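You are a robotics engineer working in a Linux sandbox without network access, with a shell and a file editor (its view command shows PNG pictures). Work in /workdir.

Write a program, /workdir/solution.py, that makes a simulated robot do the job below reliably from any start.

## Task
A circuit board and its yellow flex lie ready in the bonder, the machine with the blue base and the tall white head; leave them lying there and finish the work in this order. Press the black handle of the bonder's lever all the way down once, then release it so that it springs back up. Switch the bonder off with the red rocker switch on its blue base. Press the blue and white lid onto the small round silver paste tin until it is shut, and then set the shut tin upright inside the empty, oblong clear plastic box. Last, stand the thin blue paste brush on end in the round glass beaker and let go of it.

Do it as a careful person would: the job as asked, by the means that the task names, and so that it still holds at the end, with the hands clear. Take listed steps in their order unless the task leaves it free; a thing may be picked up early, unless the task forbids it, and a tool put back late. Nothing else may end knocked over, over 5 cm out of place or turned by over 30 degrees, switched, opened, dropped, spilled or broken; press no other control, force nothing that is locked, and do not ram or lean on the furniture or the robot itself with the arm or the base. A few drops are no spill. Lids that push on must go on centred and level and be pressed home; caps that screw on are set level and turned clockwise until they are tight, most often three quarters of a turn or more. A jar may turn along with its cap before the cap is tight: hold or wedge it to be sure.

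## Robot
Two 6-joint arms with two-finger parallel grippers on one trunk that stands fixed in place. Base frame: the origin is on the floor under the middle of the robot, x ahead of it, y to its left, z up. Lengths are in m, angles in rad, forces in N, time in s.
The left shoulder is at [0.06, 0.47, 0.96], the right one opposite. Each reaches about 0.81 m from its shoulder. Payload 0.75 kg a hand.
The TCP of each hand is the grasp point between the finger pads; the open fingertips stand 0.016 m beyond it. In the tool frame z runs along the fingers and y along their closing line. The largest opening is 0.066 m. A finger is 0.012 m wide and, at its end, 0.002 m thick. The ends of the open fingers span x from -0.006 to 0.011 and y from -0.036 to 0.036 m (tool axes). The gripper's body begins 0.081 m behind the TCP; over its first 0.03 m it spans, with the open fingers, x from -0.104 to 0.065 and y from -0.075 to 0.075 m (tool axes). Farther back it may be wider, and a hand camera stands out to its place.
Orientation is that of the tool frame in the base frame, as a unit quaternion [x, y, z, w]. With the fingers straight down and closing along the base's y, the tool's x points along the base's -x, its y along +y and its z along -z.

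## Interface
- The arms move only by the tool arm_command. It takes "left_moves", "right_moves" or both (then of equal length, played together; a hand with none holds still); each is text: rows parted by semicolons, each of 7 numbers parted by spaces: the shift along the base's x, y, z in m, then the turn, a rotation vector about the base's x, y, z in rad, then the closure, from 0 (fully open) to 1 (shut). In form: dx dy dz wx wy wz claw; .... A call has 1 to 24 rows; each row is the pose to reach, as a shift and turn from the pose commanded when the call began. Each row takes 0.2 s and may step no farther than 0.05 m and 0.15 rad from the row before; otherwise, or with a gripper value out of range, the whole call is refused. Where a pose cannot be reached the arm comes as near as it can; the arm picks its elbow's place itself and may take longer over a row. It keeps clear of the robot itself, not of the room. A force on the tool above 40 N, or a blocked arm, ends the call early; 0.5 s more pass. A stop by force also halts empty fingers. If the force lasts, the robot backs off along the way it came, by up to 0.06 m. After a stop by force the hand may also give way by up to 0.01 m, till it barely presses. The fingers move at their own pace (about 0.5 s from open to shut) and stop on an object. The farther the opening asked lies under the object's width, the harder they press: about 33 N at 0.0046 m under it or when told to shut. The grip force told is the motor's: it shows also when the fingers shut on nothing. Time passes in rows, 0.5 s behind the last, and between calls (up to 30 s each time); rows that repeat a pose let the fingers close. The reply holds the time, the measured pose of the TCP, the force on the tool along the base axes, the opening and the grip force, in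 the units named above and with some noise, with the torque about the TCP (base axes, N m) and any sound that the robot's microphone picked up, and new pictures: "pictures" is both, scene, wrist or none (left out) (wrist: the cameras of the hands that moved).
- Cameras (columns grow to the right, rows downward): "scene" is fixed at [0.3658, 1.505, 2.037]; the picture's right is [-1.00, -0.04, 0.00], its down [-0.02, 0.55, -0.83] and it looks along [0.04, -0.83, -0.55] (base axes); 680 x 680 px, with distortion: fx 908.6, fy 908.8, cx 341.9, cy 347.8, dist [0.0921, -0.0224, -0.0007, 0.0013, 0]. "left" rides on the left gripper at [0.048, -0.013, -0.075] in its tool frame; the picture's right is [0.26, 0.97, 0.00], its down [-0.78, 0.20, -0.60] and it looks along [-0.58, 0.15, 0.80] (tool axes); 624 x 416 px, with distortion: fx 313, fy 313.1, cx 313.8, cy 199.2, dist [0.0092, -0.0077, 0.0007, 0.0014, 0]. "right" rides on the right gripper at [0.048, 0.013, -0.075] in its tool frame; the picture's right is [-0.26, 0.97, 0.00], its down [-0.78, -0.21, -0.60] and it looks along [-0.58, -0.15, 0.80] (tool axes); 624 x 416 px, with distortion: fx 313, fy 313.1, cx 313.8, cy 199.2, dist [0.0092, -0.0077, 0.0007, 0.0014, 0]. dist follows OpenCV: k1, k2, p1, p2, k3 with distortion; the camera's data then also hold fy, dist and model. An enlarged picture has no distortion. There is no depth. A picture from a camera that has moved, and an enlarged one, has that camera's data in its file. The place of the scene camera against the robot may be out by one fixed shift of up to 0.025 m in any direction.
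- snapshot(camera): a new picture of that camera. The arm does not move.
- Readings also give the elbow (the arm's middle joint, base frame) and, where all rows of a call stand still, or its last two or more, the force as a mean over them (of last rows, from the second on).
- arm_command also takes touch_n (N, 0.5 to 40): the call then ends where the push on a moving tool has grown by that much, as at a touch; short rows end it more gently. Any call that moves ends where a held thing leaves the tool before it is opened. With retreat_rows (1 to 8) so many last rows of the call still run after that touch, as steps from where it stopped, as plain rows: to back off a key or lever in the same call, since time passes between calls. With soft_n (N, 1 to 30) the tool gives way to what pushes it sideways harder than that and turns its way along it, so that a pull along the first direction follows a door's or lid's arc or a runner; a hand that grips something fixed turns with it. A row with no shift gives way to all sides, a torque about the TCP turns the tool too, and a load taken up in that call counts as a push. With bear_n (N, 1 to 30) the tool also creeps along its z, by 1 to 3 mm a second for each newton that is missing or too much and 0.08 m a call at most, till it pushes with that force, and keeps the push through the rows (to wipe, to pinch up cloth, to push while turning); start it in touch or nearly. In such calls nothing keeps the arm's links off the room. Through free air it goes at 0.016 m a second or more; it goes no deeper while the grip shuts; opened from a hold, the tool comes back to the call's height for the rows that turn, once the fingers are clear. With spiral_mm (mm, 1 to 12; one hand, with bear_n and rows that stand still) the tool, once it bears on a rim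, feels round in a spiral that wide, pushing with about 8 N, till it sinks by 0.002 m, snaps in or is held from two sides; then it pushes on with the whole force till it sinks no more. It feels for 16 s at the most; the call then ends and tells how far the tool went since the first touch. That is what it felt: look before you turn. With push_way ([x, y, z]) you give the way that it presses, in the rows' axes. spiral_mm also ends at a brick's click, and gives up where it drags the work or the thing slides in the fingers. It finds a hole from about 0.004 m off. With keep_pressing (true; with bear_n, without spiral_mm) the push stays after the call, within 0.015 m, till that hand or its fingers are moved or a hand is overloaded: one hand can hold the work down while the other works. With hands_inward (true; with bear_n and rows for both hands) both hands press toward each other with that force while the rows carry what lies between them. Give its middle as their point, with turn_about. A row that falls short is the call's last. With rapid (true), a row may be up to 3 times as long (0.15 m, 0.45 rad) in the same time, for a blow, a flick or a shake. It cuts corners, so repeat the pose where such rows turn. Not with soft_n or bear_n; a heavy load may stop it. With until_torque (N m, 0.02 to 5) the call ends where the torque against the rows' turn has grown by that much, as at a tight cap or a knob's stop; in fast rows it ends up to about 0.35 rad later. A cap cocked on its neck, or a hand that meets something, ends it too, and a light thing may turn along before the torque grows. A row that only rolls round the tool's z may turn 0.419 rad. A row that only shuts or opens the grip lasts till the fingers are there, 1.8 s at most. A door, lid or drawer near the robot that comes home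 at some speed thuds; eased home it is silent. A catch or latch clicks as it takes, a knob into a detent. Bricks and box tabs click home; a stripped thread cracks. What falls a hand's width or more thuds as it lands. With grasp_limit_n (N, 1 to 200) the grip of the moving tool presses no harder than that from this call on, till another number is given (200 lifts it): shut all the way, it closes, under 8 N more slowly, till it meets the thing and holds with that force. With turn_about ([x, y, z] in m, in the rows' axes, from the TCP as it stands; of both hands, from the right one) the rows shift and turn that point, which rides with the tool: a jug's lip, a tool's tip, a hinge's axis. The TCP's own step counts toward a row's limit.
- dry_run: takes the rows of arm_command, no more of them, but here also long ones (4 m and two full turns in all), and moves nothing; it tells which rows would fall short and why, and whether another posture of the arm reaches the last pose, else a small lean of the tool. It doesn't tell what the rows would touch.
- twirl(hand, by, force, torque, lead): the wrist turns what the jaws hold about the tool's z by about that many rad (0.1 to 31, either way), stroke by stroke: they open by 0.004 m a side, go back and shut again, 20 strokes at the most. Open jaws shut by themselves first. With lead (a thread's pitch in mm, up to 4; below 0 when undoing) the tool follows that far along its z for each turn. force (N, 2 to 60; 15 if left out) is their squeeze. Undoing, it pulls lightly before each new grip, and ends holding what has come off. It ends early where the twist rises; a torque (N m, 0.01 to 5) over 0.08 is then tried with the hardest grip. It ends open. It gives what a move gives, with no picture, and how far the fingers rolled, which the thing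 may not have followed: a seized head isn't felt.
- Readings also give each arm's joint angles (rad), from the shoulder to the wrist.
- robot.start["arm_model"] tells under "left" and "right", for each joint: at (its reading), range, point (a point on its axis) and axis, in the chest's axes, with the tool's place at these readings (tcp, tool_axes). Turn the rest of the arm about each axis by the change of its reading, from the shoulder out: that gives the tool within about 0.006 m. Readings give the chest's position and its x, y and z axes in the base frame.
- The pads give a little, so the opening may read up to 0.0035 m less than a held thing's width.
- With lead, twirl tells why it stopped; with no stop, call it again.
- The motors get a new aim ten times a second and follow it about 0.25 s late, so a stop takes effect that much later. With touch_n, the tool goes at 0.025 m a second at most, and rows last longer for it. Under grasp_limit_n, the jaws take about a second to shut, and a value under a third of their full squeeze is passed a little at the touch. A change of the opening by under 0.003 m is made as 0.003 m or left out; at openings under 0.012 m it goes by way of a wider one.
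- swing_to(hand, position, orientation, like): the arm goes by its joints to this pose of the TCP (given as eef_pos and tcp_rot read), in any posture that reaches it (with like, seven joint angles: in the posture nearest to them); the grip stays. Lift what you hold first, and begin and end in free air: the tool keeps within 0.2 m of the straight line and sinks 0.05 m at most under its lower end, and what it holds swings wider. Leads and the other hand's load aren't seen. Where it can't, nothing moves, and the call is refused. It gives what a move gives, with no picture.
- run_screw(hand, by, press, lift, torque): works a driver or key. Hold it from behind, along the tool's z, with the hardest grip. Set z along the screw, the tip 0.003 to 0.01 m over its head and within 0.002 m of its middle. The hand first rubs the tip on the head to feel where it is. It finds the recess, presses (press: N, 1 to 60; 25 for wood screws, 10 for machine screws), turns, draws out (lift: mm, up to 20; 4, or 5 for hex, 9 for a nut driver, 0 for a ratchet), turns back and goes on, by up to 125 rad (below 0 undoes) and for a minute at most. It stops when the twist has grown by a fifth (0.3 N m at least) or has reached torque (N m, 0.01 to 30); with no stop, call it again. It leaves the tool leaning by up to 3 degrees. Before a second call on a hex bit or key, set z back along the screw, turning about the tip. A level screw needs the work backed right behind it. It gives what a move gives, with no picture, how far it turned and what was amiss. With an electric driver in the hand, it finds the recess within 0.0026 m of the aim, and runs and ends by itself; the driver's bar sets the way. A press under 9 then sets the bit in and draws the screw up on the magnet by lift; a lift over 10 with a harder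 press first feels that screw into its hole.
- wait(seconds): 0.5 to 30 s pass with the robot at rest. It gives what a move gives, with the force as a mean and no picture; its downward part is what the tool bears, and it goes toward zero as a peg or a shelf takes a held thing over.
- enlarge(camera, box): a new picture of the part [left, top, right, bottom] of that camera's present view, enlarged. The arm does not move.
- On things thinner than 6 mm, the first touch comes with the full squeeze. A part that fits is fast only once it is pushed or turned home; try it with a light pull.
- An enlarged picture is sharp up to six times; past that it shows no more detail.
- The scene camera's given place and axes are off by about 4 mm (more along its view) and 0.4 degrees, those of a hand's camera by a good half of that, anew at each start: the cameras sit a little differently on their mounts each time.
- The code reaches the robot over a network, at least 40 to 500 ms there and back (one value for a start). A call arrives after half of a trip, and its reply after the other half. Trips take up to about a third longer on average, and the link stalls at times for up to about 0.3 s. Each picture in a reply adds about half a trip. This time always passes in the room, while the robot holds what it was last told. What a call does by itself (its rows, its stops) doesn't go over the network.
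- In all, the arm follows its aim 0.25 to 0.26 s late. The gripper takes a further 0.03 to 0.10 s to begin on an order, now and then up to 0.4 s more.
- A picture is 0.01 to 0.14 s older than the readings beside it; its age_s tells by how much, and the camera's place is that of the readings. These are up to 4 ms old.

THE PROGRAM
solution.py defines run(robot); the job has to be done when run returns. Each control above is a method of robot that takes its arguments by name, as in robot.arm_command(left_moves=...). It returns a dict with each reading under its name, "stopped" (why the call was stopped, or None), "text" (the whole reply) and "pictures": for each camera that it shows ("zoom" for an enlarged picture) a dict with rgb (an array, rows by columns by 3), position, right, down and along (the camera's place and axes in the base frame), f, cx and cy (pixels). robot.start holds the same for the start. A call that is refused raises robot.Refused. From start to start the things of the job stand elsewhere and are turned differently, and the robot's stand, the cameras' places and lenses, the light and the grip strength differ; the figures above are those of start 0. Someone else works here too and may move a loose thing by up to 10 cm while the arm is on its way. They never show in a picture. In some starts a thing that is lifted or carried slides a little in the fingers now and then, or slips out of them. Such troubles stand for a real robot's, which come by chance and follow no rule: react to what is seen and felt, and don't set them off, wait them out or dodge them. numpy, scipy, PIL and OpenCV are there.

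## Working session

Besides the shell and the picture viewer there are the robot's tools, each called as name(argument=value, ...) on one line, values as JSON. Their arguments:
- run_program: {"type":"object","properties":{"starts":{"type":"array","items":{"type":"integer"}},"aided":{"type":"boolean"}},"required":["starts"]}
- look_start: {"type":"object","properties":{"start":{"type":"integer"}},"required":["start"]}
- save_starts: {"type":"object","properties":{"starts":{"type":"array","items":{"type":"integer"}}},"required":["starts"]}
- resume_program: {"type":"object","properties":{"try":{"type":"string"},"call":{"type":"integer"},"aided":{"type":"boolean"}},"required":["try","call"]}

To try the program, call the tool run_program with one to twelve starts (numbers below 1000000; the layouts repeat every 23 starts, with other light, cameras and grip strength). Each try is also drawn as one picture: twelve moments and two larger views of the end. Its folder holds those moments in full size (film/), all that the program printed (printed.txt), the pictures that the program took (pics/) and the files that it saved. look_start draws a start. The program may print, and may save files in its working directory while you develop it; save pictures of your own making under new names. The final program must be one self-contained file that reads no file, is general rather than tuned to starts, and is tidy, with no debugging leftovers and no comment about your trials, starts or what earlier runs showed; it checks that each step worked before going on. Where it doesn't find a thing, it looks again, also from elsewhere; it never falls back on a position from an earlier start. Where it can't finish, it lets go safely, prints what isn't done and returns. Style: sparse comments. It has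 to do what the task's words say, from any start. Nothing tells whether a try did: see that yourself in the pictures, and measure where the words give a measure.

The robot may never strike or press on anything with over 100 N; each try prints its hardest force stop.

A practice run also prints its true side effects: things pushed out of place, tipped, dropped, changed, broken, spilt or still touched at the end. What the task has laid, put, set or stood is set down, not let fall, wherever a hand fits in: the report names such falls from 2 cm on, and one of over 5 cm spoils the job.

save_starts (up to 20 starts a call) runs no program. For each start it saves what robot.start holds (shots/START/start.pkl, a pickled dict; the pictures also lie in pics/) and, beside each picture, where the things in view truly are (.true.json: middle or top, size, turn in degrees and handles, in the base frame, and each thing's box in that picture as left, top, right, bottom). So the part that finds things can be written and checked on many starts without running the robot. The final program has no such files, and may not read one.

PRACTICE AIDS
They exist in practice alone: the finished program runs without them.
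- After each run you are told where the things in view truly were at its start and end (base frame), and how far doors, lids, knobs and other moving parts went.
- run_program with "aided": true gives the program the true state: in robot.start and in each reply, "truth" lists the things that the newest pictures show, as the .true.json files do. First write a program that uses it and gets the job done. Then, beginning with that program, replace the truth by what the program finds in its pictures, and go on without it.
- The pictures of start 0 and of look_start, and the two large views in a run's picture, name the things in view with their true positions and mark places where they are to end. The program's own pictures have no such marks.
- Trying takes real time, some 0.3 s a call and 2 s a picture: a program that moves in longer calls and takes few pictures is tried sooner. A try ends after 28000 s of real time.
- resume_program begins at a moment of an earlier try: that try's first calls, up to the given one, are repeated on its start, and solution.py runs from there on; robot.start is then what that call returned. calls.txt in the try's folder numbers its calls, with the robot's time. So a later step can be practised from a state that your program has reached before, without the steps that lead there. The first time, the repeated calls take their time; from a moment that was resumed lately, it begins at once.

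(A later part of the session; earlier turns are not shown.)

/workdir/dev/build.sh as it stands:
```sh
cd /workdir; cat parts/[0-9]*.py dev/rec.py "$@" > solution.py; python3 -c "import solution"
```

run_program(starts=[700005,700006,700007,700008,700009,700010,700011,700012,700013,700014,700015,700016])

```text
start 700005: the program ran to its end; ended at 381 s after 182 calls; force stops 0; side effects: none; picture: runs/038_start700005/film.png
truly, at the start (base frame, m): bonder lever middle [0.588, 0.165, 1.205], turned to -0.0 degrees (shut 0.0, open 62.0); bonder heater switch middle [0.575, 0.44, 0.906], turned to 9.0 degrees (shut -9.0, open 9.0); bonding paste tin middle [0.482, 0.085, 0.858], turned -66.0 degrees; chip box top [0.474, 0.322, 0.854], turned 96.0 degrees; paste brush middle [0.422, -0.097, 0.855], turned 3.0 degrees; lab beaker middle [0.509, -0.308, 0.897], turned -35.0 degrees; heat tape roll middle [0.39, 0.61, 0.855], turned -90.0 degrees; lidded parts box middle [0.474, 0.322, 0.88], turned 96.0 degrees; test button middle [0.606, -0.425, 0.894], slid to -0.0 (shut 0.0, open 0.003); clear tape roll middle [0.39, 0.73, 0.856], turned -90.0 degrees; curled end of the flex middle [0.512, 0.651, 0.851], turned to 1.3 degrees (shut 0.0, open 80.0); middle of the flex middle [0.525, 0.65, 0.85], turned to 0.0 degrees (shut 0.0, open 80.0); driver flex middle [0.538, 0.649, 0.85], turned 175.0 degrees; bonder head middle [0.66, 0.25, 1.021], slid to 0.0 (shut 0.0, open 0.043)
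truly, at the end (base frame, m): bonder lever middle [0.588, 0.165, 1.205], turned to -0.0 degrees (shut 0.0, open 62.0); bonder heater switch middle [0.575, 0.44, 0.906], turned to -9.0 degrees (shut -9.0, open 9.0); bonding paste tin middle [0.476, 0.321, 0.862], turned 139.0 degrees; chip box top [0.474, 0.322, 0.854], turned 96.0 degrees; paste brush middle [0.523, -0.282, 0.951], turned 68.0 degrees; lab beaker middle [0.509, -0.308, 0.897], turned -35.0 degrees; heat tape roll middle [0.39, 0.61, 0.855], turned -90.0 degrees; lidded parts box middle [0.474, 0.322, 0.88], turned 96.0 degrees; paste tin lid middle [0.476, 0.321, 0.869], turned 115.0 degrees; test button middle [0.606, -0.425, 0.894], slid to -0.0 (shut 0.0, open 0.003); clear tape roll middle [0.39, 0.73, 0.856], turned -90.0 degrees; curled end of the flex middle [0.512, 0.651, 0.851], turned to 1.3 degrees (shut 0.0, open 80.0); bonder head middle [0.66, 0.25, 1.021], slid to 0.0 (shut 0.0, open 0.043)
truly, parts that move: bonder lever turns from 0 (shut) to 62 (open) degrees: -0 at the start, -0 to 62 on the way, -0 at the end; bonder heater switch turns from -9 (shut) to 9 (open) degrees: 9 at the start, -9 to 9 on the way, -9 at the end; test button slides from 0 (shut) to 3 (open) mm: -0 at the start, -0 to -0 on the way, -0 at the end; curled end of the flex turns from 0 (shut) to 80 (open) degrees: 1.3 at the start, 1.3 to 1.3 on the way, 1.3 at the end; middle of the flex turns from 0 (shut) to 80 (open) degrees: 0 at the start, 0 to 0 on the way, 0 at the end; bonder head slides from 0 (shut) to 43 (open) mm: 0 at the start, 0 to 43 on the way, 0 at the end; preheater dial turns from 0 (shut) to 270 (open) degrees: 0 at the start, 0 to 0 on the way, 0 at the end; tester lid turns from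 0 (shut) to 100 (open) degrees: 100 at the start, 100 to 100 on the way, 100 at the end
All steps are done.

start 700006: the program ran to its end; ended at 358 s after 196 calls; force stops 0; side effects: none; picture: runs/038_start700006/film.png
truly, at the start (base frame, m): bonder lever middle [0.638, 0.165, 1.205], turned to -0.0 degrees (shut 0.0, open 62.0); bonder heater switch middle [0.625, 0.44, 0.906], turned to 9.0 degrees (shut -9.0, open 9.0); bonding paste tin middle [0.465, 0.136, 0.858], turned 163.0 degrees; chip box top [0.472, 0.286, 0.854], turned -118.0 degrees; paste brush middle [0.425, -0.083, 0.855], turned 65.0 degrees; lab beaker middle [0.45, -0.282, 0.897], turned 64.0 degrees; heat tape roll middle [0.44, 0.61, 0.855], turned -90.0 degrees; lidded parts box middle [0.472, 0.286, 0.88], turned -118.0 degrees; clear tape roll middle [0.44, 0.73, 0.856], turned -90.0 degrees; curled end of the flex middle [0.562, 0.651, 0.851], turned to 1.3 degrees (shut 0.0, open 80.0); test button middle [0.656, -0.425, 0.894], slid to -0.0 (shut 0.0, open 0.003); middle of the flex middle [0.575, 0.65, 0.85], turned to 0.0 degrees (shut 0.0, open 80.0)
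truly, at the end (base frame, m): bonder lever middle [0.638, 0.165, 1.205], turned to -0.0 degrees (shut 0.0, open 62.0); bonder heater switch middle [0.625, 0.44, 0.906], turned to -9.0 degrees (shut -9.0, open 9.0); bonding paste tin middle [0.474, 0.285, 0.862], turned -165.0 degrees; chip box top [0.472, 0.286, 0.854], turned -118.0 degrees; paste brush middle [0.456, -0.251, 0.951], turned 81.0 degrees; lab beaker middle [0.45, -0.282, 0.897], turned 64.0 degrees; heat tape roll middle [0.44, 0.61, 0.855], turned -90.0 degrees; lidded parts box middle [0.472, 0.286, 0.88], turned -118.0 degrees; paste tin lid middle [0.474, 0.285, 0.869], turned 23.0 degrees; clear tape roll middle [0.44, 0.73, 0.856], turned -90.0 degrees; curled end of the flex middle [0.562, 0.651, 0.851], turned to 1.3 degrees (shut 0.0, open 80.0); test button middle [0.656, -0.425, 0.894], slid to -0.0 (shut 0.0, open 0.003)
truly, parts that move: bonder lever turns from 0 (shut) to 62 (open) degrees: -0 at the start, -0 to 62 on the way, -0 at the end; bonder heater switch turns from -9 (shut) to 9 (open) degrees: 9 at the start, -9 to 9 on the way, -9 at the end; curled end of the flex turns from 0 (shut) to 80 (open) degrees: 1.3 at the start, 1.3 to 1.3 on the way, 1.3 at the end; test button slides from 0 (shut) to 3 (open) mm: -0 at the start, -0 to -0 on the way, -0 at the end; middle of the flex turns from 0 (shut) to 80 (open) degrees: 0 at the start, 0 to 0 on the way, 0 at the end; preheater dial turns from 0 (shut) to 270 (open) degrees: 0 at the start, 0 to 0 on the way, 0 at the end; tester power switch turns from -9 (shut) to 9 (open) degrees: -9 at the start, -9 to -9 on the way, -9 at the end; bonder head slides from 0 (shut) to 43 (open) mm: 0 at the start, 0 to 43 on the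 way, 0 at the end
All steps are done.

start 700007: the program ran to its end; ended at 360 s after 208 calls; force stops 0; side effects: none; picture: runs/038_start700007/film.png
truly, at the start (base frame, m): bonder lever middle [0.588, 0.165, 1.205], turned to -0.0 degrees (shut 0.0, open 62.0); bonder heater switch middle [0.575, 0.44, 0.906], turned to 9.0 degrees (shut -9.0, open 9.0); bonding paste tin middle [0.431, -0.01, 0.858], turned 9.0 degrees; chip box top [0.389, 0.168, 0.854], turned -110.0 degrees; paste brush middle [0.369, -0.156, 0.855], turned -94.0 degrees; lab beaker middle [0.479, -0.219, 0.897], turned -147.0 degrees; heat tape roll middle [0.39, 0.61, 0.855], turned -90.0 degrees; test button middle [0.606, -0.425, 0.894], slid to -0.0 (shut 0.0, open 0.003); clear tape roll middle [0.39, 0.73, 0.856], turned -90.0 degrees; curled end of the flex middle [0.512, 0.651, 0.851], turned to 1.3 degrees (shut 0.0, open 80.0); middle of the flex middle [0.525, 0.65, 0.85], turned to 0.0 degrees (shut 0.0, open 80.0); lidded parts box middle [0.389, 0.168, 0.88], turned -110.0 degrees; driver flex middle [0.538, 0.649, 0.85], turned 175.0 degrees; bonder head middle [0.66, 0.25, 1.021], slid to 0.0 (shut 0.0, open 0.043)
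truly, at the end (base frame, m): bonder lever middle [0.588, 0.165, 1.205], turned to -0.0 degrees (shut 0.0, open 62.0); bonder heater switch middle [0.575, 0.44, 0.906], turned to -9.0 degrees (shut -9.0, open 9.0); bonding paste tin middle [0.391, 0.164, 0.862], turned 55.0 degrees; chip box top [0.389, 0.168, 0.854], turned -110.0 degrees; paste brush middle [0.437, -0.27, 0.951], turned 82.0 degrees; lab beaker middle [0.436, -0.299, 0.897], turned -148.0 degrees; heat tape roll middle [0.39, 0.61, 0.855], turned -90.0 degrees; test button middle [0.606, -0.425, 0.894], slid to -0.0 (shut 0.0, open 0.003); clear tape roll middle [0.39, 0.73, 0.856], turned -90.0 degrees; curled end of the flex middle [0.512, 0.651, 0.851], turned to 1.3 degrees (shut 0.0, open 80.0); middle of the flex middle [0.525, 0.65, 0.85], turned to 0.0 degrees (shut 0.0, open 80.0); lidded parts box middle [0.389, 0.168, 0.88], turned -110.0 degrees; driver flex middle [0.538, 0.649, 0.85], turned 175.0 degrees; paste tin lid middle [0.391, 0.164, 0.869], turned -43.0 degrees; bonder head middle [0.66, 0.25, 1.021], slid to 0.0 (shut 0.0, open 0.043)
truly, parts that move: bonder lever turns from 0 (shut) to 62 (open) degrees: -0 at the start, -0 to 62 on the way, -0 at the end; bonder heater switch turns from -9 (shut) to 9 (open) degrees: 9 at the start, -9 to 9 on the way, -9 at the end; test button slides from 0 (shut) to 3 (open) mm: -0 at the start, -0 to -0 on the way, -0 at the end; curled end of the flex turns from 0 (shut) to 80 (open) degrees: 1.3 at the start, 1.3 to 1.3 on the way, 1.3 at the end; middle of the flex turns from 0 (shut) to 80 (open) degrees: 0 at the start, 0 to 0 on the way, 0 at the end; bonder head slides from 0 (shut) to 43 (open) mm: 0 at the start, 0 to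 43 on the way, 0 at the end; preheater dial turns from 0 (shut) to 270 (open) degrees: 0 at the start, 0 to 0 on the way, 0 at the end; tester lid turns from 0 (shut) to 100 (open) degrees: 100 at the start, 100 to 100 on the way, 100 at the end
All steps are done.

start 700008: the program ran to its end; ended at 305 s after 180 calls; force stops 0; side effects: none; picture: runs/038_start700008/film.png
truly, at the start (base frame, m): bonder lever middle [0.538, 0.215, 1.205], turned to -0.0 degrees (shut 0.0, open 62.0); bonder heater switch middle [0.525, 0.49, 0.906], turned to 9.0 degrees (shut -9.0, open 9.0); bonding paste tin middle [0.418, 0.189, 0.858], turned 6.0 degrees; chip box top [0.316, 0.279, 0.854], turned -99.0 degrees; paste brush middle [0.305, 0.064, 0.855], turned -75.0 degrees; lab beaker middle [0.415, -0.236, 0.897], turned 82.0 degrees; lidded parts box middle [0.316, 0.279, 0.88], turned -99.0 degrees; heat tape roll middle [0.34, 0.66, 0.855], turned -90.0 degrees; bonder head middle [0.61, 0.3, 1.021], slid to 0.0 (shut 0.0, open 0.043); test button middle [0.556, -0.375, 0.894], slid to -0.0 (shut 0.0, open 0.003); hot bar middle [0.61, 0.3, 0.976], slid to -0.0 (shut 0.0, open 0.003); driver flex middle [0.592, 0.313, 0.913], turned -90.0 degrees; curled end of the flex middle [0.462, 0.701, 0.851], turned to 1.3 degrees (shut 0.0, open 80.0); middle of the flex middle [0.475, 0.7, 0.85], turned to 0.0 degrees (shut 0.0, open 80.0); driver flex middle [0.488, 0.699, 0.85], turned 175.0 degrees; clear tape roll middle [0.34, 0.78, 0.856], turned -90.0 degrees
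truly, at the end (base frame, m): bonder lever middle [0.538, 0.215, 1.205], turned to -0.0 degrees (shut 0.0, open 62.0); bonder heater switch middle [0.525, 0.49, 0.906], turned to -9.0 degrees (shut -9.0, open 9.0); chip box top [0.317, 0.279, 0.854], turned -99.0 degrees; paste brush middle [0.42, -0.205, 0.95], turned 82.0 degrees; lab beaker middle [0.415, -0.236, 0.897], turned 82.0 degrees; lidded parts box middle [0.317, 0.279, 0.88], turned -99.0 degrees; paste tin lid middle [0.318, 0.277, 0.869], turned -88.0 degrees; heat tape roll middle [0.34, 0.66, 0.855], turned -90.0 degrees; test button middle [0.556, -0.375, 0.894], slid to -0.0 (shut 0.0, open 0.003); curled end of the flex middle [0.462, 0.701, 0.851], turned to 1.3 degrees (shut 0.0, open 80.0); middle of the flex middle [0.475, 0.7, 0.85], turned to 0.0 degrees (shut 0.0, open 80.0); driver flex middle [0.488, 0.699, 0.85], turned 175.0 degrees; clear tape roll middle [0.34, 0.78, 0.856], turned -90.0 degrees; bonder middle [0.633, 0.3, 1.03], turned -90.0 degrees; SB-3227 source board middle [0.618, 0.3, 0.913], turned -90.0 degrees; job card middle [0.35, -0.78, 0.85], turned -87.0 degrees
truly, parts that move: bonder lever turns from 0 (shut) to 62 (open) degrees: -0 at the start, -0 to 62 on the way, -0 at the end; bonder heater switch turns from -9 (shut) to 9 (open) degrees: 9 at the start, -9 to 9 on the way, -9 at the end; bonder head slides from 0 (shut) to 43 (open) mm: 0 at the start, 0 to 0 on the way, 0 at the end; test button slides from 0 (shut) to 3 (open) mm: -0 at the start, -0 to -0 on the way, -0 at the end; hot bar slides from 0 (shut) to 3 (open) mm: -0 at the start, -0 to -0 on the way, -0 at the end; curled end of the flex turns from 0 (shut) to 80 (open) degrees: 1.3 at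 the start, 1.3 to 1.3 on the way, 1.3 at the end; middle of the flex turns from 0 (shut) to 80 (open) degrees: 0 at the start, 0 to 0 on the way, 0 at the end; preheater dial turns from 0 (shut) to 270 (open) degrees: 0 at the start, 0 to 0 on the way, 0 at the end
All steps are done.

start 700009: the program ran to its end; ended at 332 s after 177 calls; force stops 0; side effects: none; picture: runs/038_start700009/film.png
truly, at the start (base frame, m): bonder lever middle [0.588, 0.165, 1.205], turned to -0.0 degrees (shut 0.0, open 62.0); bonder heater switch middle [0.575, 0.44, 0.906], turned to 9.0 degrees (shut -9.0, open 9.0); bonding paste tin middle [0.461, 0.141, 0.858], turned 34.0 degrees; chip box top [0.42, 0.291, 0.854], turned -74.0 degrees; paste brush middle [0.421, -0.027, 0.855], turned 96.0 degrees; lab beaker middle [0.43, -0.267, 0.897], turned 157.0 degrees; heat tape roll middle [0.39, 0.61, 0.855], turned -90.0 degrees; lidded parts box middle [0.42, 0.291, 0.88], turned -74.0 degrees; test button middle [0.606, -0.425, 0.894], slid to -0.0 (shut 0.0, open 0.003); clear tape roll middle [0.39, 0.73, 0.856], turned -90.0 degrees; curled end of the flex middle [0.512, 0.651, 0.851], turned to 1.3 degrees (shut 0.0, open 80.0); middle of the flex middle [0.525, 0.65, 0.85], turned to 0.0 degrees (shut 0.0, open 80.0); driver flex middle [0.538, 0.649, 0.85], turned 175.0 degrees; bonder head middle [0.66, 0.25, 1.021], slid to 0.0 (shut 0.0, open 0.043)
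truly, at the end (base frame, m): bonder lever middle [0.588, 0.165, 1.205], turned to -0.0 degrees (shut 0.0, open 62.0); bonder heater switch middle [0.575, 0.44, 0.906], turned to -9.0 degrees (shut -9.0, open 9.0); bonding paste tin middle [0.422, 0.289, 0.862], turned 108.0 degrees; chip box top [0.42, 0.291, 0.854], turned -74.0 degrees; paste brush middle [0.427, -0.236, 0.951], turned 83.0 degrees; lab beaker middle [0.43, -0.267, 0.897], turned 157.0 degrees; heat tape roll middle [0.39, 0.61, 0.855], turned -90.0 degrees; lidded parts box middle [0.42, 0.291, 0.88], turned -74.0 degrees; paste tin lid middle [0.422, 0.289, 0.869], turned 42.0 degrees; clear tape roll middle [0.39, 0.73, 0.856], turned -90.0 degrees; test button middle [0.606, -0.425, 0.894], slid to -0.0 (shut 0.0, open 0.003); curled end of the flex middle [0.512, 0.651, 0.851], turned to 1.3 degrees (shut 0.0, open 80.0); middle of the flex middle [0.525, 0.65, 0.85], turned to 0.0 degrees (shut 0.0, open 80.0); driver flex middle [0.538, 0.649, 0.85], turned 175.0 degrees; bonder head middle [0.66, 0.25, 1.021], slid to 0.0 (shut 0.0, open 0.043)
truly, parts that move: bonder lever turns from 0 (shut) to 62 (open) degrees: -0 at the start, -0 to 62 on the way, -0 at the end; bonder heater switch turns from -9 (shut) to 9 (open) degrees: 9 at the start, -9 to 9 on the way, -9 at the end; test button slides from 0 (shut) to 3 (open) mm: -0 at the start, -0 to -0 on the way, -0 at the end; curled end of the flex turns from 0 (shut) to 80 (open) degrees: 1.3 at the start, 1.3 to 1.3 on the way, 1.3 at the end; middle of the flex turns from 0 (shut) to 80 (open) degrees: 0 at the start, 0 to 0 on the way, 0 at the end; bonder head slides from 0 (shut) to 43 (open) mm: 0 at the start, 0 to 43 on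 the way, 0 at the end; preheater dial turns from 0 (shut) to 270 (open) degrees: 0 at the start, 0 to 0 on the way, 0 at the end; tester lid turns from 0 (shut) to 100 (open) degrees: 100 at the start, 100 to 100 on the way, 100 at the end
All steps are done.

start 700010: the program ran to its end; ended at 330 s after 182 calls; force stops 0; side effects: none; picture: runs/038_start700010/film.png
truly, at the start (base frame, m): bonder lever middle [0.588, 0.165, 1.205], turned to -0.0 degrees (shut 0.0, open 62.0); bonder heater switch middle [0.575, 0.44, 0.906], turned to 9.0 degrees (shut -9.0, open 9.0); bonding paste tin middle [0.5, 0.08, 0.858], turned -90.0 degrees; chip box top [0.414, 0.203, 0.854], turned 145.0 degrees; paste brush middle [0.39, -0.058, 0.855], turned -127.0 degrees; lab beaker middle [0.424, -0.238, 0.897], turned 160.0 degrees; heat tape roll middle [0.39, 0.61, 0.855], turned -90.0 degrees; lidded parts box middle [0.414, 0.203, 0.88], turned 145.0 degrees; test button middle [0.606, -0.425, 0.894], slid to -0.0 (shut 0.0, open 0.003); clear tape roll middle [0.39, 0.73, 0.856], turned -90.0 degrees; curled end of the flex middle [0.512, 0.651, 0.851], turned to 1.3 degrees (shut 0.0, open 80.0); middle of the flex middle [0.525, 0.65, 0.85], turned to 0.0 degrees (shut 0.0, open 80.0); driver flex middle [0.538, 0.649, 0.85], turned 175.0 degrees; bonder head middle [0.66, 0.25, 1.021], slid to 0.0 (shut 0.0, open 0.043)
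truly, at the end (base frame, m): bonder lever middle [0.588, 0.165, 1.205], turned to -0.0 degrees (shut 0.0, open 62.0); bonder heater switch middle [0.575, 0.44, 0.906], turned to -9.0 degrees (shut -9.0, open 9.0); bonding paste tin middle [0.416, 0.203, 0.862], turned 168.0 degrees; chip box top [0.414, 0.203, 0.854], turned 145.0 degrees; paste brush middle [0.428, -0.208, 0.95], turned 76.0 degrees; lab beaker middle [0.424, -0.238, 0.897], turned 160.0 degrees; heat tape roll middle [0.39, 0.61, 0.855], turned -90.0 degrees; lidded parts box middle [0.414, 0.203, 0.88], turned 145.0 degrees; paste tin lid middle [0.416, 0.203, 0.869], turned -171.0 degrees; test button middle [0.606, -0.425, 0.894], slid to -0.0 (shut 0.0, open 0.003); clear tape roll middle [0.39, 0.73, 0.856], turned -90.0 degrees; curled end of the flex middle [0.512, 0.651, 0.851], turned to 1.3 degrees (shut 0.0, open 80.0); middle of the flex middle [0.525, 0.65, 0.85], turned to 0.0 degrees (shut 0.0, open 80.0); driver flex middle [0.538, 0.649, 0.85], turned 175.0 degrees; bonder head middle [0.66, 0.25, 1.021], slid to 0.0 (shut 0.0, open 0.043)
truly, parts that move: bonder lever turns from 0 (shut) to 62 (open) degrees: -0 at the start, -0 to 62 on the way, -0 at the end; bonder heater switch turns from -9 (shut) to 9 (open) degrees: 9 at the start, -9 to 9 on the way, -9 at the end; test button slides from 0 (shut) to 3 (open) mm: -0 at the start, -0 to -0 on the way, -0 at the end; curled end of the flex turns from 0 (shut) to 80 (open) degrees: 1.3 at the start, 1.3 to 1.3 on the way, 1.3 at the end; middle of the flex turns from 0 (shut) to 80 (open) degrees: 0 at the start, 0 to 0 on the way, 0 at the end; bonder head slides from 0 (shut) to 43 (open) mm: 0 at the start, 0 to 43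 on the way, 0 at the end; preheater dial turns from 0 (shut) to 270 (open) degrees: 0 at the start, 0 to 0 on the way, 0 at the end; tester lid turns from 0 (shut) to 100 (open) degrees: 100 at the start, 100 to 100 on the way, 100 at the end
All steps are done.

start 700011: the program ran to its end; ended at 287 s after 172 calls; force stops 0; side effects: none; picture: runs/038_start700011/film.png
truly, at the start (base frame, m): bonder lever middle [0.538, 0.215, 1.205], turned to -0.0 degrees (shut 0.0, open 62.0); bonder heater switch middle [0.525, 0.49, 0.906], turned to 9.0 degrees (shut -9.0, open 9.0); bonding paste tin middle [0.38, 0.121, 0.858], turned 169.0 degrees; chip box top [0.352, 0.273, 0.854], turned -128.0 degrees; paste brush middle [0.375, -0.072, 0.855], turned 2.0 degrees; lab beaker middle [0.364, -0.177, 0.897], turned -167.0 degrees; lidded parts box middle [0.352, 0.273, 0.88], turned -128.0 degrees; heat tape roll middle [0.34, 0.66, 0.855], turned -90.0 degrees; bonder head middle [0.61, 0.3, 1.021], slid to 0.0 (shut 0.0, open 0.043); test button middle [0.556, -0.375, 0.894], slid to -0.0 (shut 0.0, open 0.003); driver flex middle [0.592, 0.313, 0.913], turned -90.0 degrees; preheater dial middle [0.511, -0.7, 0.884], turned to 0.0 degrees (shut 0.0, open 270.0); middle of the flex middle [0.592, 0.3, 0.913], turned to 0.0 degrees (shut 0.0, open 80.0); clear tape roll middle [0.34, 0.78, 0.856], turned -90.0 degrees; bonder middle [0.633, 0.3, 1.03], turned -90.0 degrees; SB-3227 source board middle [0.618, 0.3, 0.913], turned -90.0 degrees
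truly, at the end (base frame, m): bonder lever middle [0.538, 0.215, 1.205], turned to -0.0 degrees (shut 0.0, open 62.0); bonder heater switch middle [0.525, 0.49, 0.906], turned to -9.0 degrees (shut -9.0, open 9.0); bonding paste tin middle [0.353, 0.271, 0.862], turned 178.0 degrees; chip box top [0.352, 0.273, 0.854], turned -128.0 degrees; paste brush middle [0.371, -0.148, 0.95], turned 77.0 degrees; lab beaker middle [0.364, -0.177, 0.897], turned -167.0 degrees; lidded parts box middle [0.352, 0.273, 0.88], turned -128.0 degrees; paste tin lid middle [0.353, 0.271, 0.869], turned -24.0 degrees; heat tape roll middle [0.34, 0.66, 0.855], turned -90.0 degrees; bonder head middle [0.61, 0.3, 1.021], slid to 0.0 (shut 0.0, open 0.043); test button middle [0.556, -0.375, 0.894], slid to -0.0 (shut 0.0, open 0.003); driver flex middle [0.592, 0.313, 0.913], turned -90.0 degrees; middle of the flex middle [0.592, 0.3, 0.913], turned to 0.0 degrees (shut 0.0, open 80.0); preheater dial middle [0.511, -0.7, 0.884], turned to 0.0 degrees (shut 0.0, open 270.0); clear tape roll middle [0.34, 0.78, 0.856], turned -90.0 degrees; bonder middle [0.633, 0.3, 1.03], turned -90.0 degrees
truly, parts that move: bonder lever turns from 0 (shut) to 62 (open) degrees: -0 at the start, -0 to 62 on the way, -0 at the end; bonder heater switch turns from -9 (shut) to 9 (open) degrees: 9 at the start, -9 to 9 on the way, -9 at the end; bonder head slides from 0 (shut) to 43 (open) mm: 0 at the start, 0 to 43 on the way, 0 at the end; test button slides from 0 (shut) to 3 (open) mm: -0 at the start, -0 to -0 on the way, -0 at the end; preheater dial turns from 0 (shut) to 270 (open) degrees: 0 at the start, 0 to 0 on the way, 0 at the end; middle of the flex turns from 0 (shut) to 80 (open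) degrees: 0 at the start, 0 to 0 on the way, 0 at the end; microscope lens slides from 0 (shut) to 30 (open) mm: 0 at the start, 0 to 0 on the way, 0 at the end; tester lid turns from 0 (shut) to 100 (open) degrees: 100 at the start, 100 to 100 on the way, 100 at the end
All steps are done.

start 700012: the program ran to its end; ended at 402 s after 218 calls; force stops 0; side effects: none; picture: runs/038_start700012/film.png
truly, at the start (base frame, m): bonder lever middle [0.588, 0.215, 1.205], turned to -0.0 degrees (shut 0.0, open 62.0); bonder heater switch middle [0.575, 0.49, 0.906], turned to 9.0 degrees (shut -9.0, open 9.0); bonding paste tin middle [0.495, 0.082, 0.858], turned 9.0 degrees; chip box top [0.411, 0.39, 0.854], turned -20.0 degrees; paste brush middle [0.372, 0.125, 0.855], turned 114.0 degrees; lab beaker middle [0.422, -0.182, 0.897], turned -137.0 degrees; lidded parts box middle [0.411, 0.39, 0.88], turned -20.0 degrees; heat tape roll middle [0.39, 0.66, 0.855], turned -90.0 degrees; test button middle [0.606, -0.375, 0.894], slid to -0.0 (shut 0.0, open 0.003); bonder head middle [0.66, 0.3, 1.021], slid to 0.0 (shut 0.0, open 0.043); curled end of the flex middle [0.512, 0.701, 0.851], turned to 1.3 degrees (shut 0.0, open 80.0); clear tape roll middle [0.39, 0.78, 0.856], turned -90.0 degrees; preheater dial middle [0.561, -0.7, 0.884], turned to 0.0 degrees (shut 0.0, open 270.0); middle of the flex middle [0.525, 0.7, 0.85], turned to 0.0 degrees (shut 0.0, open 80.0); job card middle [0.4, -0.78, 0.85], turned -87.0 degrees; driver flex middle [0.642, 0.313, 0.913], turned -90.0 degrees
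truly, at the end (base frame, m): bonder lever middle [0.588, 0.215, 1.205], turned to -0.0 degrees (shut 0.0, open 62.0); bonder heater switch middle [0.575, 0.49, 0.906], turned to -9.0 degrees (shut -9.0, open 9.0); chip box top [0.411, 0.39, 0.854], turned -20.0 degrees; paste brush middle [0.426, -0.154, 0.951], turned 81.0 degrees; lab beaker middle [0.422, -0.182, 0.897], turned -137.0 degrees; lidded parts box middle [0.411, 0.39, 0.88], turned -20.0 degrees; paste tin lid middle [0.414, 0.387, 0.869], turned -10.0 degrees; heat tape roll middle [0.39, 0.66, 0.855], turned -90.0 degrees; test button middle [0.606, -0.375, 0.894], slid to -0.0 (shut 0.0, open 0.003); bonder head middle [0.66, 0.3, 1.021], slid to 0.0 (shut 0.0, open 0.043); preheater dial middle [0.561, -0.7, 0.884], turned to 0.0 degrees (shut 0.0, open 270.0); job card middle [0.4, -0.78, 0.85], turned -87.0 degrees; driver flex middle [0.642, 0.313, 0.913], turned -90.0 degrees
truly, parts that move: bonder lever turns from 0 (shut) to 62 (open) degrees: -0 at the start, -0 to 62 on the way, -0 at the end; bonder heater switch turns from -9 (shut) to 9 (open) degrees: 9 at the start, -9 to 9 on the way, -9 at the end; test button slides from 0 (shut) to 3 (open) mm: -0 at the start, -0 to -0 on the way, -0 at the end; bonder head slides from 0 (shut) to 43 (open) mm: 0 at the start, 0 to 43 on the way, 0 at the end; curled end of the flex turns from 0 (shut) to 80 (open) degrees: 1.3 at the start, 1.3 to 1.3 on the way, 1.3 at the end; preheater dial turns from 0 (shut) to 270 (open) degrees: 0 at the start, 0 to 0 on the way, 0 at the end; middle of the flex turns from 0 (shut) to 80 (open) degrees: 0 at the start, 0 to 0 on the way, 0 at the end; tester power switch turns from -9 (shut) to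 9 (open) degrees: -9 at the start, -9 to -9 on the way, -9 at the end
All steps are done.

start 700013: the program ran to its end; ended at 320 s after 183 calls; force stops 0; side effects: none; picture: runs/038_start700013/film.png
truly, at the start (base frame, m): bonder lever middle [0.588, 0.165, 1.205], turned to -0.0 degrees (shut 0.0, open 62.0); bonder heater switch middle [0.575, 0.44, 0.906], turned to 9.0 degrees (shut -9.0, open 9.0); bonding paste tin middle [0.491, 0.2, 0.858], turned -88.0 degrees; chip box top [0.435, 0.368, 0.854], turned 178.0 degrees; paste brush middle [0.347, -0.079, 0.855], turned 87.0 degrees; lab beaker middle [0.427, -0.263, 0.897], turned -158.0 degrees; lidded parts box middle [0.435, 0.368, 0.88], turned 178.0 degrees; heat tape roll middle [0.39, 0.61, 0.855], turned -90.0 degrees; test button middle [0.606, -0.425, 0.894], slid to -0.0 (shut 0.0, open 0.003); clear tape roll middle [0.39, 0.73, 0.856], turned -90.0 degrees; curled end of the flex middle [0.512, 0.651, 0.851], turned to 1.3 degrees (shut 0.0, open 80.0); middle of the flex middle [0.525, 0.65, 0.85], turned to 0.0 degrees (shut 0.0, open 80.0); driver flex middle [0.538, 0.649, 0.85], turned 175.0 degrees; bonder head middle [0.66, 0.25, 1.021], slid to 0.0 (shut 0.0, open 0.043)
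truly, at the end (base frame, m): bonder lever middle [0.588, 0.165, 1.205], turned to -0.0 degrees (shut 0.0, open 62.0); bonder heater switch middle [0.575, 0.44, 0.906], turned to -9.0 degrees (shut -9.0, open 9.0); chip box top [0.435, 0.368, 0.854], turned 178.0 degrees; paste brush middle [0.429, -0.234, 0.95], turned 81.0 degrees; lab beaker middle [0.427, -0.263, 0.897], turned -158.0 degrees; lidded parts box middle [0.435, 0.368, 0.88], turned 178.0 degrees; paste tin lid middle [0.437, 0.367, 0.869], turned 176.0 degrees; test button middle [0.606, -0.425, 0.894], slid to -0.0 (shut 0.0, open 0.003); bonder head middle [0.66, 0.25, 1.021], slid to 0.0 (shut 0.0, open 0.043)
truly, parts that move: bonder lever turns from 0 (shut) to 62 (open) degrees: -0 at the start, -0 to 62 on the way, -0 at the end; bonder heater switch turns from -9 (shut) to 9 (open) degrees: 9 at the start, -9 to 9 on the way, -9 at the end; test button slides from 0 (shut) to 3 (open) mm: -0 at the start, -0 to -0 on the way, -0 at the end; curled end of the flex turns from 0 (shut) to 80 (open) degrees: 1.3 at the start, 1.3 to 1.3 on the way, 1.3 at the end; middle of the flex turns from 0 (shut) to 80 (open) degrees: 0 at the start, 0 to 0 on the way, 0 at the end; bonder head slides from 0 (shut) to 43 (open) mm: 0 at the start, 0 to 43 on the way, 0 at the end; preheater dial turns from 0 (shut) to 270 (open) degrees: 0 at the start, 0 to 0 on the way, 0 at the end; tester lid turns from 0 (shut) to 100 (open) degrees: 100 at the start, 100 to 100 on the way, 100 at the end
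All steps are done.

start 700014: the program ran to its end; ended at 364 s after 197 calls; force stops 0; side effects: none; picture: runs/038_start700014/film.png
truly, at the start (base frame, m): bonder lever middle [0.588, 0.165, 1.205], turned to -0.0 degrees (shut 0.0, open 62.0); bonder heater switch middle [0.575, 0.44, 0.906], turned to 9.0 degrees (shut -9.0, open 9.0); bonding paste tin middle [0.487, 0.095, 0.858], turned -51.0 degrees; chip box top [0.418, 0.34, 0.854], turned -103.0 degrees; paste brush middle [0.405, -0.028, 0.855], turned 96.0 degrees; lab beaker middle [0.485, -0.167, 0.897], turned 93.0 degrees; lidded parts box middle [0.418, 0.34, 0.88], turned -103.0 degrees; heat tape roll middle [0.39, 0.61, 0.855], turned -90.0 degrees; test button middle [0.606, -0.425, 0.894], slid to -0.0 (shut 0.0, open 0.003); clear tape roll middle [0.39, 0.73, 0.856], turned -90.0 degrees; curled end of the flex middle [0.512, 0.651, 0.851], turned to 1.3 degrees (shut 0.0, open 80.0); middle of the flex middle [0.525, 0.65, 0.85], turned to 0.0 degrees (shut 0.0, open 80.0); driver flex middle [0.538, 0.649, 0.85], turned 175.0 degrees; bonder head middle [0.66, 0.25, 1.021], slid to 0.0 (shut 0.0, open 0.043)
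truly, at the end (base frame, m): bonder lever middle [0.588, 0.165, 1.205], turned to -0.0 degrees (shut 0.0, open 62.0); bonder heater switch middle [0.575, 0.44, 0.906], turned to -9.0 degrees (shut -9.0, open 9.0); bonding paste tin middle [0.42, 0.338, 0.862], turned -65.0 degrees; chip box top [0.418, 0.34, 0.854], turned -103.0 degrees; paste brush middle [0.484, -0.135, 0.951], turned 81.0 degrees; lab beaker middle [0.485, -0.167, 0.897], turned 93.0 degrees; lidded parts box middle [0.418, 0.34, 0.88], turned -103.0 degrees; paste tin lid middle [0.42, 0.338, 0.869], turned -47.0 degrees; heat tape roll middle [0.39, 0.61, 0.855], turned -90.0 degrees; test button middle [0.606, -0.425, 0.894], slid to -0.0 (shut 0.0, open 0.003); bonder head middle [0.66, 0.25, 1.021], slid to 0.0 (shut 0.0, open 0.043)
truly, parts that move: bonder lever turns from 0 (shut) to 62 (open) degrees: -0 at the start, -0 to 62 on the way, -0 at the end; bonder heater switch turns from -9 (shut) to 9 (open) degrees: 9 at the start, -9 to 9 on the way, -9 at the end; test button slides from 0 (shut) to 3 (open) mm: -0 at the start, -0 to -0 on the way, -0 at the end; curled end of the flex turns from 0 (shut) to 80 (open) degrees: 1.3 at the start, 1.3 to 1.3 on the way, 1.3 at the end; middle of the flex turns from 0 (shut) to 80 (open) degrees: 0 at the start, 0 to 0 on the way, 0 at the end; bonder head slides from 0 (shut) to 43 (open) mm: 0 at the start, 0 to 43 on the way, 0 at the end; preheater dial turns from 0 (shut) to 270 (open) degrees: 0 at the start, 0 to 0 on the way, 0 at the end; tester lid turns from 0 (shut) to 100 (open) degrees: 100 at the start, 100 to 100 on the way, 100 at the end
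All steps are done.

start 700015: the program ran to its end; ended at 375 s after 227 calls; force stops 1, the hardest at 50 N; side effects: none; picture: runs/038_start700015/film.png
truly, at the start (base frame, m): bonder lever middle [0.488, 0.265, 1.205], turned to -0.0 degrees (shut 0.0, open 62.0); bonder heater switch middle [0.475, 0.54, 0.906], turned to 9.0 degrees (shut -9.0, open 9.0); bonding paste tin middle [0.37, 0.168, 0.858], turned 84.0 degrees; chip box top [0.296, 0.407, 0.854], turned 80.0 degrees; paste brush middle [0.245, 0.035, 0.855], turned -75.0 degrees; lab beaker middle [0.359, -0.061, 0.897], turned -174.0 degrees; lidded parts box middle [0.296, 0.407, 0.88], turned 80.0 degrees; bonder head middle [0.56, 0.35, 1.021], slid to 0.0 (shut 0.0, open 0.043); hot bar middle [0.56, 0.35, 0.976], slid to -0.0 (shut 0.0, open 0.003); driver flex middle [0.542, 0.363, 0.913], turned -90.0 degrees; middle of the flex middle [0.542, 0.35, 0.913], turned to 0.0 degrees (shut 0.0, open 80.0); test button middle [0.506, -0.325, 0.894], slid to -0.0 (shut 0.0, open 0.003); preheater dial middle [0.461, -0.65, 0.884], turned to 0.0 degrees (shut 0.0, open 270.0); curled end of the flex middle [0.542, 0.337, 0.915], turned to 1.3 degrees (shut 0.0, open 80.0); bonder middle [0.583, 0.35, 1.03], turned -90.0 degrees; SB-3227 source board middle [0.568, 0.35, 0.913], turned -90.0 degrees
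truly, at the end (base frame, m): bonder lever middle [0.488, 0.265, 1.205], turned to -0.0 degrees (shut 0.0, open 62.0); bonder heater switch middle [0.475, 0.54, 0.906], turned to -9.0 degrees (shut -9.0, open 9.0); chip box top [0.3, 0.411, 0.854], turned 80.0 degrees; paste brush middle [0.388, -0.054, 0.95], turned 20.0 degrees; lab beaker middle [0.359, -0.061, 0.897], turned -174.0 degrees; lidded parts box middle [0.3, 0.411, 0.88], turned 80.0 degrees; paste tin lid middle [0.299, 0.406, 0.869], turned -89.0 degrees; bonder head middle [0.56, 0.35, 1.021], slid to 0.0 (shut 0.0, open 0.043); driver flex middle [0.542, 0.363, 0.913], turned -90.0 degrees; preheater dial middle [0.461, -0.65, 0.884], turned to 0.0 degrees (shut 0.0, open 270.0); middle of the flex middle [0.542, 0.35, 0.913], turned to 0.0 degrees (shut 0.0, open 80.0); curled end of the flex middle [0.542, 0.337, 0.915], turned to 1.3 degrees (shut 0.0, open 80.0); test button middle [0.506, -0.325, 0.894], slid to -0.0 (shut 0.0, open 0.003); bonder middle [0.583, 0.35, 1.03], turned -90.0 degrees; SB-3227 source board middle [0.568, 0.35, 0.913], turned -90.0 degrees; job card middle [0.3, -0.73, 0.85], turned -87.0 degrees
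truly, parts that move: bonder lever turns from 0 (shut) to 62 (open) degrees: -0 at the start, -0 to 62 on the way, -0 at the end; bonder heater switch turns from -9 (shut) to 9 (open) degrees: 9 at the start, -9 to 9 on the way, -9 at the end; bonder head slides from 0 (shut) to 43 (open) mm: 0 at the start, 0 to 43 on the way, 0 at the end; hot bar slides from 0 (shut) to 3 (open) mm: -0 at the start, -0 to 0.9 on the way, -0 at the end; middle of the flex turns from 0 (shut) to 80 (open) degrees: 0 at the start, 0 to 0 on the way, 0 at the end; test button slides from 0 (shut) to 3 (open) mm: -0 at the start, -0 to -0 on the way, -0 at the end; preheater dial turns from 0 (shut) to 270 (open) degrees: 0 at the start, 0 to 0 on the way, 0 at the end; curled end of the flex turns from 0 (shut) to 80 (open) degrees: 1.3 at the start, 1.3 to 1.3 on the way, 1.3 at the end
Trouble: left arm: stopped in row 4 (left hand): the force on the tool passed its limit at 50 N (the readings are from after the stop); the commanded pose is now the measured one
All steps are done.

start 700016: the program ran to its end; ended at 336 s after 175 calls; force stops 0; side effects: none; picture: runs/038_start700016/film.png
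truly, at the start (base frame, m): bonder lever middle [0.588, 0.165, 1.205], turned to -0.0 degrees (shut 0.0, open 62.0); bonder heater switch middle [0.575, 0.44, 0.906], turned to 9.0 degrees (shut -9.0, open 9.0); bonding paste tin middle [0.486, 0.101, 0.858], turned -127.0 degrees; chip box top [0.473, 0.36, 0.854], turned 93.0 degrees; paste brush middle [0.394, 0.001, 0.855], turned -98.0 degrees; lab beaker middle [0.467, -0.261, 0.897], turned 123.0 degrees; heat tape roll middle [0.39, 0.61, 0.855], turned -90.0 degrees; lidded parts box middle [0.473, 0.36, 0.88], turned 93.0 degrees; test button middle [0.606, -0.425, 0.894], slid to -0.0 (shut 0.0, open 0.003); clear tape roll middle [0.39, 0.73, 0.856], turned -90.0 degrees; curled end of the flex middle [0.512, 0.651, 0.851], turned to 1.3 degrees (shut 0.0, open 80.0); middle of the flex middle [0.525, 0.65, 0.85], turned to 0.0 degrees (shut 0.0, open 80.0); driver flex middle [0.538, 0.649, 0.85], turned 175.0 degrees; bonder head middle [0.66, 0.25, 1.021], slid to 0.0 (shut 0.0, open 0.043)
truly, at the end (base frame, m): bonder lever middle [0.588, 0.165, 1.205], turned to -0.0 degrees (shut 0.0, open 62.0); bonder heater switch middle [0.575, 0.44, 0.906], turned to -9.0 degrees (shut -9.0, open 9.0); bonding paste tin middle [0.473, 0.359, 0.862], turned 35.0 degrees; chip box top [0.473, 0.36, 0.854], turned 93.0 degrees; paste brush middle [0.47, -0.231, 0.951], turned 81.0 degrees; lab beaker middle [0.467, -0.262, 0.897], turned 123.0 degrees; heat tape roll middle [0.39, 0.61, 0.855], turned -90.0 degrees; lidded parts box middle [0.473, 0.36, 0.88], turned 93.0 degrees; paste tin lid middle [0.473, 0.359, 0.869], turned 73.0 degrees; test button middle [0.606, -0.425, 0.894], slid to -0.0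 (shut 0.0, open 0.003); clear tape roll middle [0.39, 0.73, 0.856], turned -90.0 degrees; curled end of the flex middle [0.512, 0.651, 0.851], turned to 1.3 degrees (shut 0.0, open 80.0); middle of the flex middle [0.525, 0.65, 0.85], turned to 0.0 degrees (shut 0.0, open 80.0); driver flex middle [0.538, 0.649, 0.85], turned 175.0 degrees; bonder head middle [0.66, 0.25, 1.021], slid to 0.0 (shut 0.0, open 0.043)
truly, parts that move: bonder lever turns from 0 (shut) to 62 (open) degrees: -0 at the start, -0 to 62 on the way, -0 at the end; bonder heater switch turns from -9 (shut) to 9 (open) degrees: 9 at the start, -9 to 9 on the way, -9 at the end; test button slides from 0 (shut) to 3 (open) mm: -0 at the start, -0 to -0 on the way, -0 at the end; curled end of the flex turns from 0 (shut) to 80 (open) degrees: 1.3 at the start, 1.3 to 1.3 on the way, 1.3 at the end; middle of the flex turns from 0 (shut) to 80 (open) degrees: 0 at the start, 0 to 0 on the way, 0 at the end; bonder head slides from 0 (shut) to 43 (open) mm: 0 at the start, 0 to 43 on the way, 0 at the end; preheater dial turns from 0 (shut) to 270 (open) degrees: 0 at the start, 0 to 0 on the way, 0 at the end; tester lid turns from 0 (shut) to 100 (open) degrees: 100 at the start, 100 to 100 on the way, 100 at the end
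All steps are done.
```

```bash
cd /workdir && ls runs/038_start700015; grep -n -i "stop" runs/038_start700015/calls.txt | cut -c1-300; sed -n 120,190p runs/038_start700015/calls.txt | cut -c1-170; ls runs/038_start700015/pics | grep png | tr '\n' ' '; ls runs/038_start700015/film
```

```text
calls.txt
film
film.png
pics
printed.txt
solution.py
120 201.9 s enlarge
121 203.4 s arm_command
122 205.8 s arm_command
123 205.9 s enlarge
124 206.1 s snapshot
125 210.4 s arm_command
126 212.2 s arm_command
127 212.3 s enlarge
128 212.5 s enlarge
129 214.6 s arm_command
130 214.7 s enlarge
131 217.2 s arm_command
132 218.8 s arm_command
133 220.4 s arm_command
134 222.0 s arm_command
135 224.2 s arm_command
136 225.8 s arm_command
137 227.2 s arm_command
138 229.0 s arm_command
139 233.2 s arm_command
140 234.9 s arm_command
141 236.5 s arm_command
142 238.1 s arm_command
143 239.7 s arm_command
144 241.5 s arm_command
145 242.9 s arm_command
146 244.1 s arm_command
147 246.1 s arm_command
148 250.5 s arm_command
149 250.6 s snapshot
150 251.1 s enlarge
151 253.3 s arm_command
152 253.4 s snapshot
153 253.8 s enlarge
154 255.6 s arm_command
155 255.7 s snapshot
156 256.1 s enlarge
157 257.5 s arm_command
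158 260.6 s arm_command
159 260.7 s snapshot
160 261.3 s enlarge
161 262.7 s arm_command
162 262.8 s enlarge
163 264.5 s arm_command
164 264.6 s enlarge
165 266.1 s arm_command
166 266.2 s enlarge
167 267.7 s arm_command
168 270.1 s arm_command
169 270.2 s enlarge
170 270.4 s snapshot
171 273.9 s arm_command
172 274.0 s enlarge
173 274.2 s enlarge
174 276.7 s arm_command
175 278.3 s arm_command
176 279.9 s arm_command
177 281.5 s arm_command
178 283.9 s arm_command
179 285.5 s arm_command
180 287.3 s arm_command
181 288.7 s arm_command
182 290.1 s arm_command
183 292.9 s arm_command
184 293.0 s enlarge
185 293.2 s enlarge
186 296.1 s arm_command
187 300.2 s arm_command
188 300.3 s snapshot
189 300.8 s enlarge
190 303.9 s arm_command
000_left.png 000_right.png 000_scene.png 001_scene.png 003_right.png 005_right.png 008_right.png 010_right.png 013_right.png 015_right.png 018_right.png 020_right.png 024_left.png 026_left.png 029_left.png 031_left.png 034_left.png 036_left.png 039_left.png 041_left.png 045_left.png 061_left.png 066_zoom.png 076_zoom.png 077_scene.png 081_left.png 082_zoom.png 084_left.png 085_zoom.png 087_left.png 088_zoom.png 094_left.png 095_zoom.png 097_zoom.png 099_zoom.png 101_zoom.png 105_zoom.png 107_zoom.png 109_zoom.png 110_zoom.png 115_zoom.png 124_zoom.png 131_left.png 132_zoom.png 135_left.png 136_zoom.png 138_zoom.png 140_zoom.png 143_zoom.png 146_zoom.png 147_left.png 150_zoom.png 151_zoom.png 154_zoom.png 176_left.png 177_zoom.png 179_left.png 180_zoom.png 182_left.png 183_zoom.png 186_left.png 187_zoom.png 189_zoom.png 192_zoom.png 194_zoom.png 197_zoom.png 198_left.png 200_zoom.png 201_zoom.png 213_zoom.png 214_zoom.png 218_right.png 219_zoom.png 221_right.png 222_zoom.png 225_right.png 226_zoom.png 230_zoom.png 238_zoom.png 246_zoom.png 247_zoom.png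 251_zoom.png 252_zoom.png 256_zoom.png 257_zoom.png 00_0s.png
01_13s.png
02_39s.png
03_77s.png
04_100s.png
05_127s.png
06_151s.png
07_191s.png
08_224s.png
09_265s.png
10_331s.png
11_375s.png
```

View /workdir/runs/038_start700015/film.png

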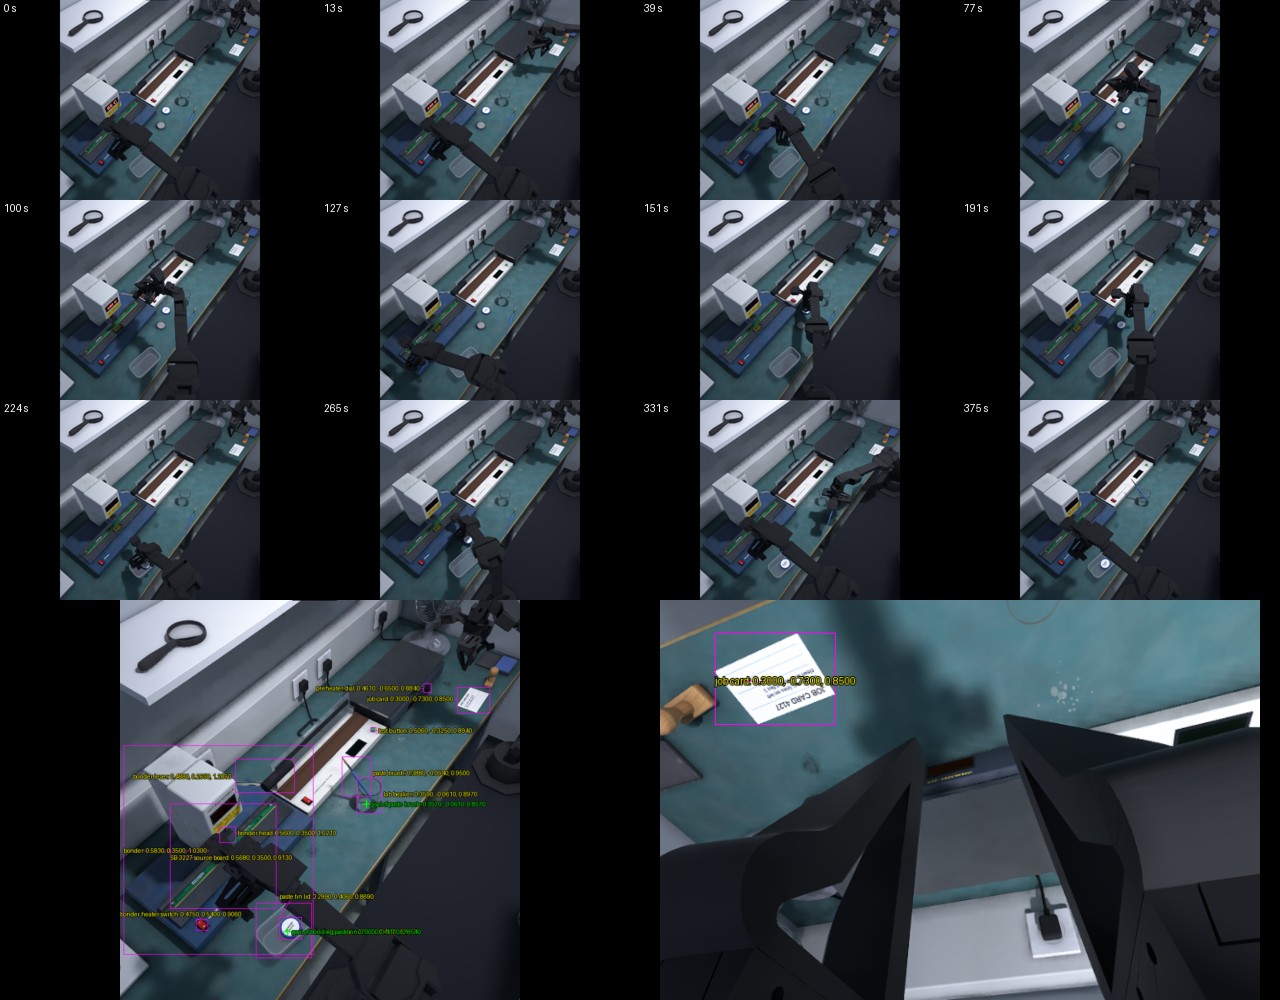

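```bash
cd /workdir && cp solution.py final_a.py && sh dev/build.sh dev/trace.py && cat dev/util.py | head -60; ls dev
```

```text
import pickle,cv2,numpy as np,glob,os,sys,json
from mont import mont
np.set_printoptions(precision=2,suppress=True,linewidth=200)
def log(d):
    out=[]
    with open(d+'/log.pkl','rb') as f:
        while True:
            try: out.append(pickle.load(f))
            except Exception: break
    nums=sorted({int(os.path.basename(f).split('_')[0]) for f in glob.glob(d+'/pics/*.png')})
    k=0
    for n,name,kw,r in out:
        if r['pictures']:
            for c,p in r['pictures'].items(): p['file']=f'{d}/pics/{nums[k]:03d}_{c}.png' if k<len(nums) else None
            k+=1
    return out
def pic(r,cam=None):
    p=dict(r['pictures'][cam or list(r['pictures'])[0]])
    p['rgb']=cv2.imread(p['file'])[...,::-1].copy();return p
class Done(BaseException): pass
class Replay:
    Refused=RuntimeError
    def __init__(s,d):
        s.L=[e for e in log(d) if e[1]!='note'];s.k=0;s.start=s.full(s.L[0][3])
    def full(s,r):
        r=dict(r);r['pictures']={c:pic(r,c) for c in r['pictures']};return r
    def note(s,**kw): pass
    def __getattr__(s,name):
        def call(**kw):
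            s.k+=1
            if s.k>=len(s.L) or s.L[s.k][1]!=name: raise Done(f'{s.k} {name}')
            return s.full(s.L[s.k][3])
        return call
H.py
a1.py
a10.py
a2.py
a3.py
a4.py
a5.py
a6.py
a7.py
a8.py
a9.py
b1.py
b2.py
b3.py
b4.py
b5.py
b6.py
b7.py
b8.py
build.sh
c1.py
c2.py
c3.py
c4.py
c5.py
calls.py
creep.py
creep2.py
creep3.py
ds.py
ds2.py
ed.py
errs.py
exp1.py
exp2.py
exp3.py
exp4.py
exp5.py
fr.py
fr2.py
hid.py
layout.py
lids.py
mont.py
moves.py
ov0.py
pnp0.py
press.py
rec.py
rep.py
resume.py
see.py
solution_014.py
solution_019.py
solution_026.py
solution_027.py
t_23009.py
t_align.py
t_align2.py
t_beaker.py
t_bk2.py
t_bk3.py
t_box.py
t_brush.py
t_cal.py
t_cast.py
t_chart.py
t_false.py
t_gain.py
t_gain2.py
t_gain3.py
t_gap.py
t_ghost.py
t_glare.py
t_graze.py
t_half.py
t_half2.py
t_handle.py
t_handle2.py
t_mc.py
t_park.py
t_plan.py
t_reach.py
t_rim.py
t_scene.py
t_side.py
t_slips.py
t_stands.py
t_stretch.py
t_tin.py
t_vp.py
tour.py
tr.py
trace.py
util.py
```

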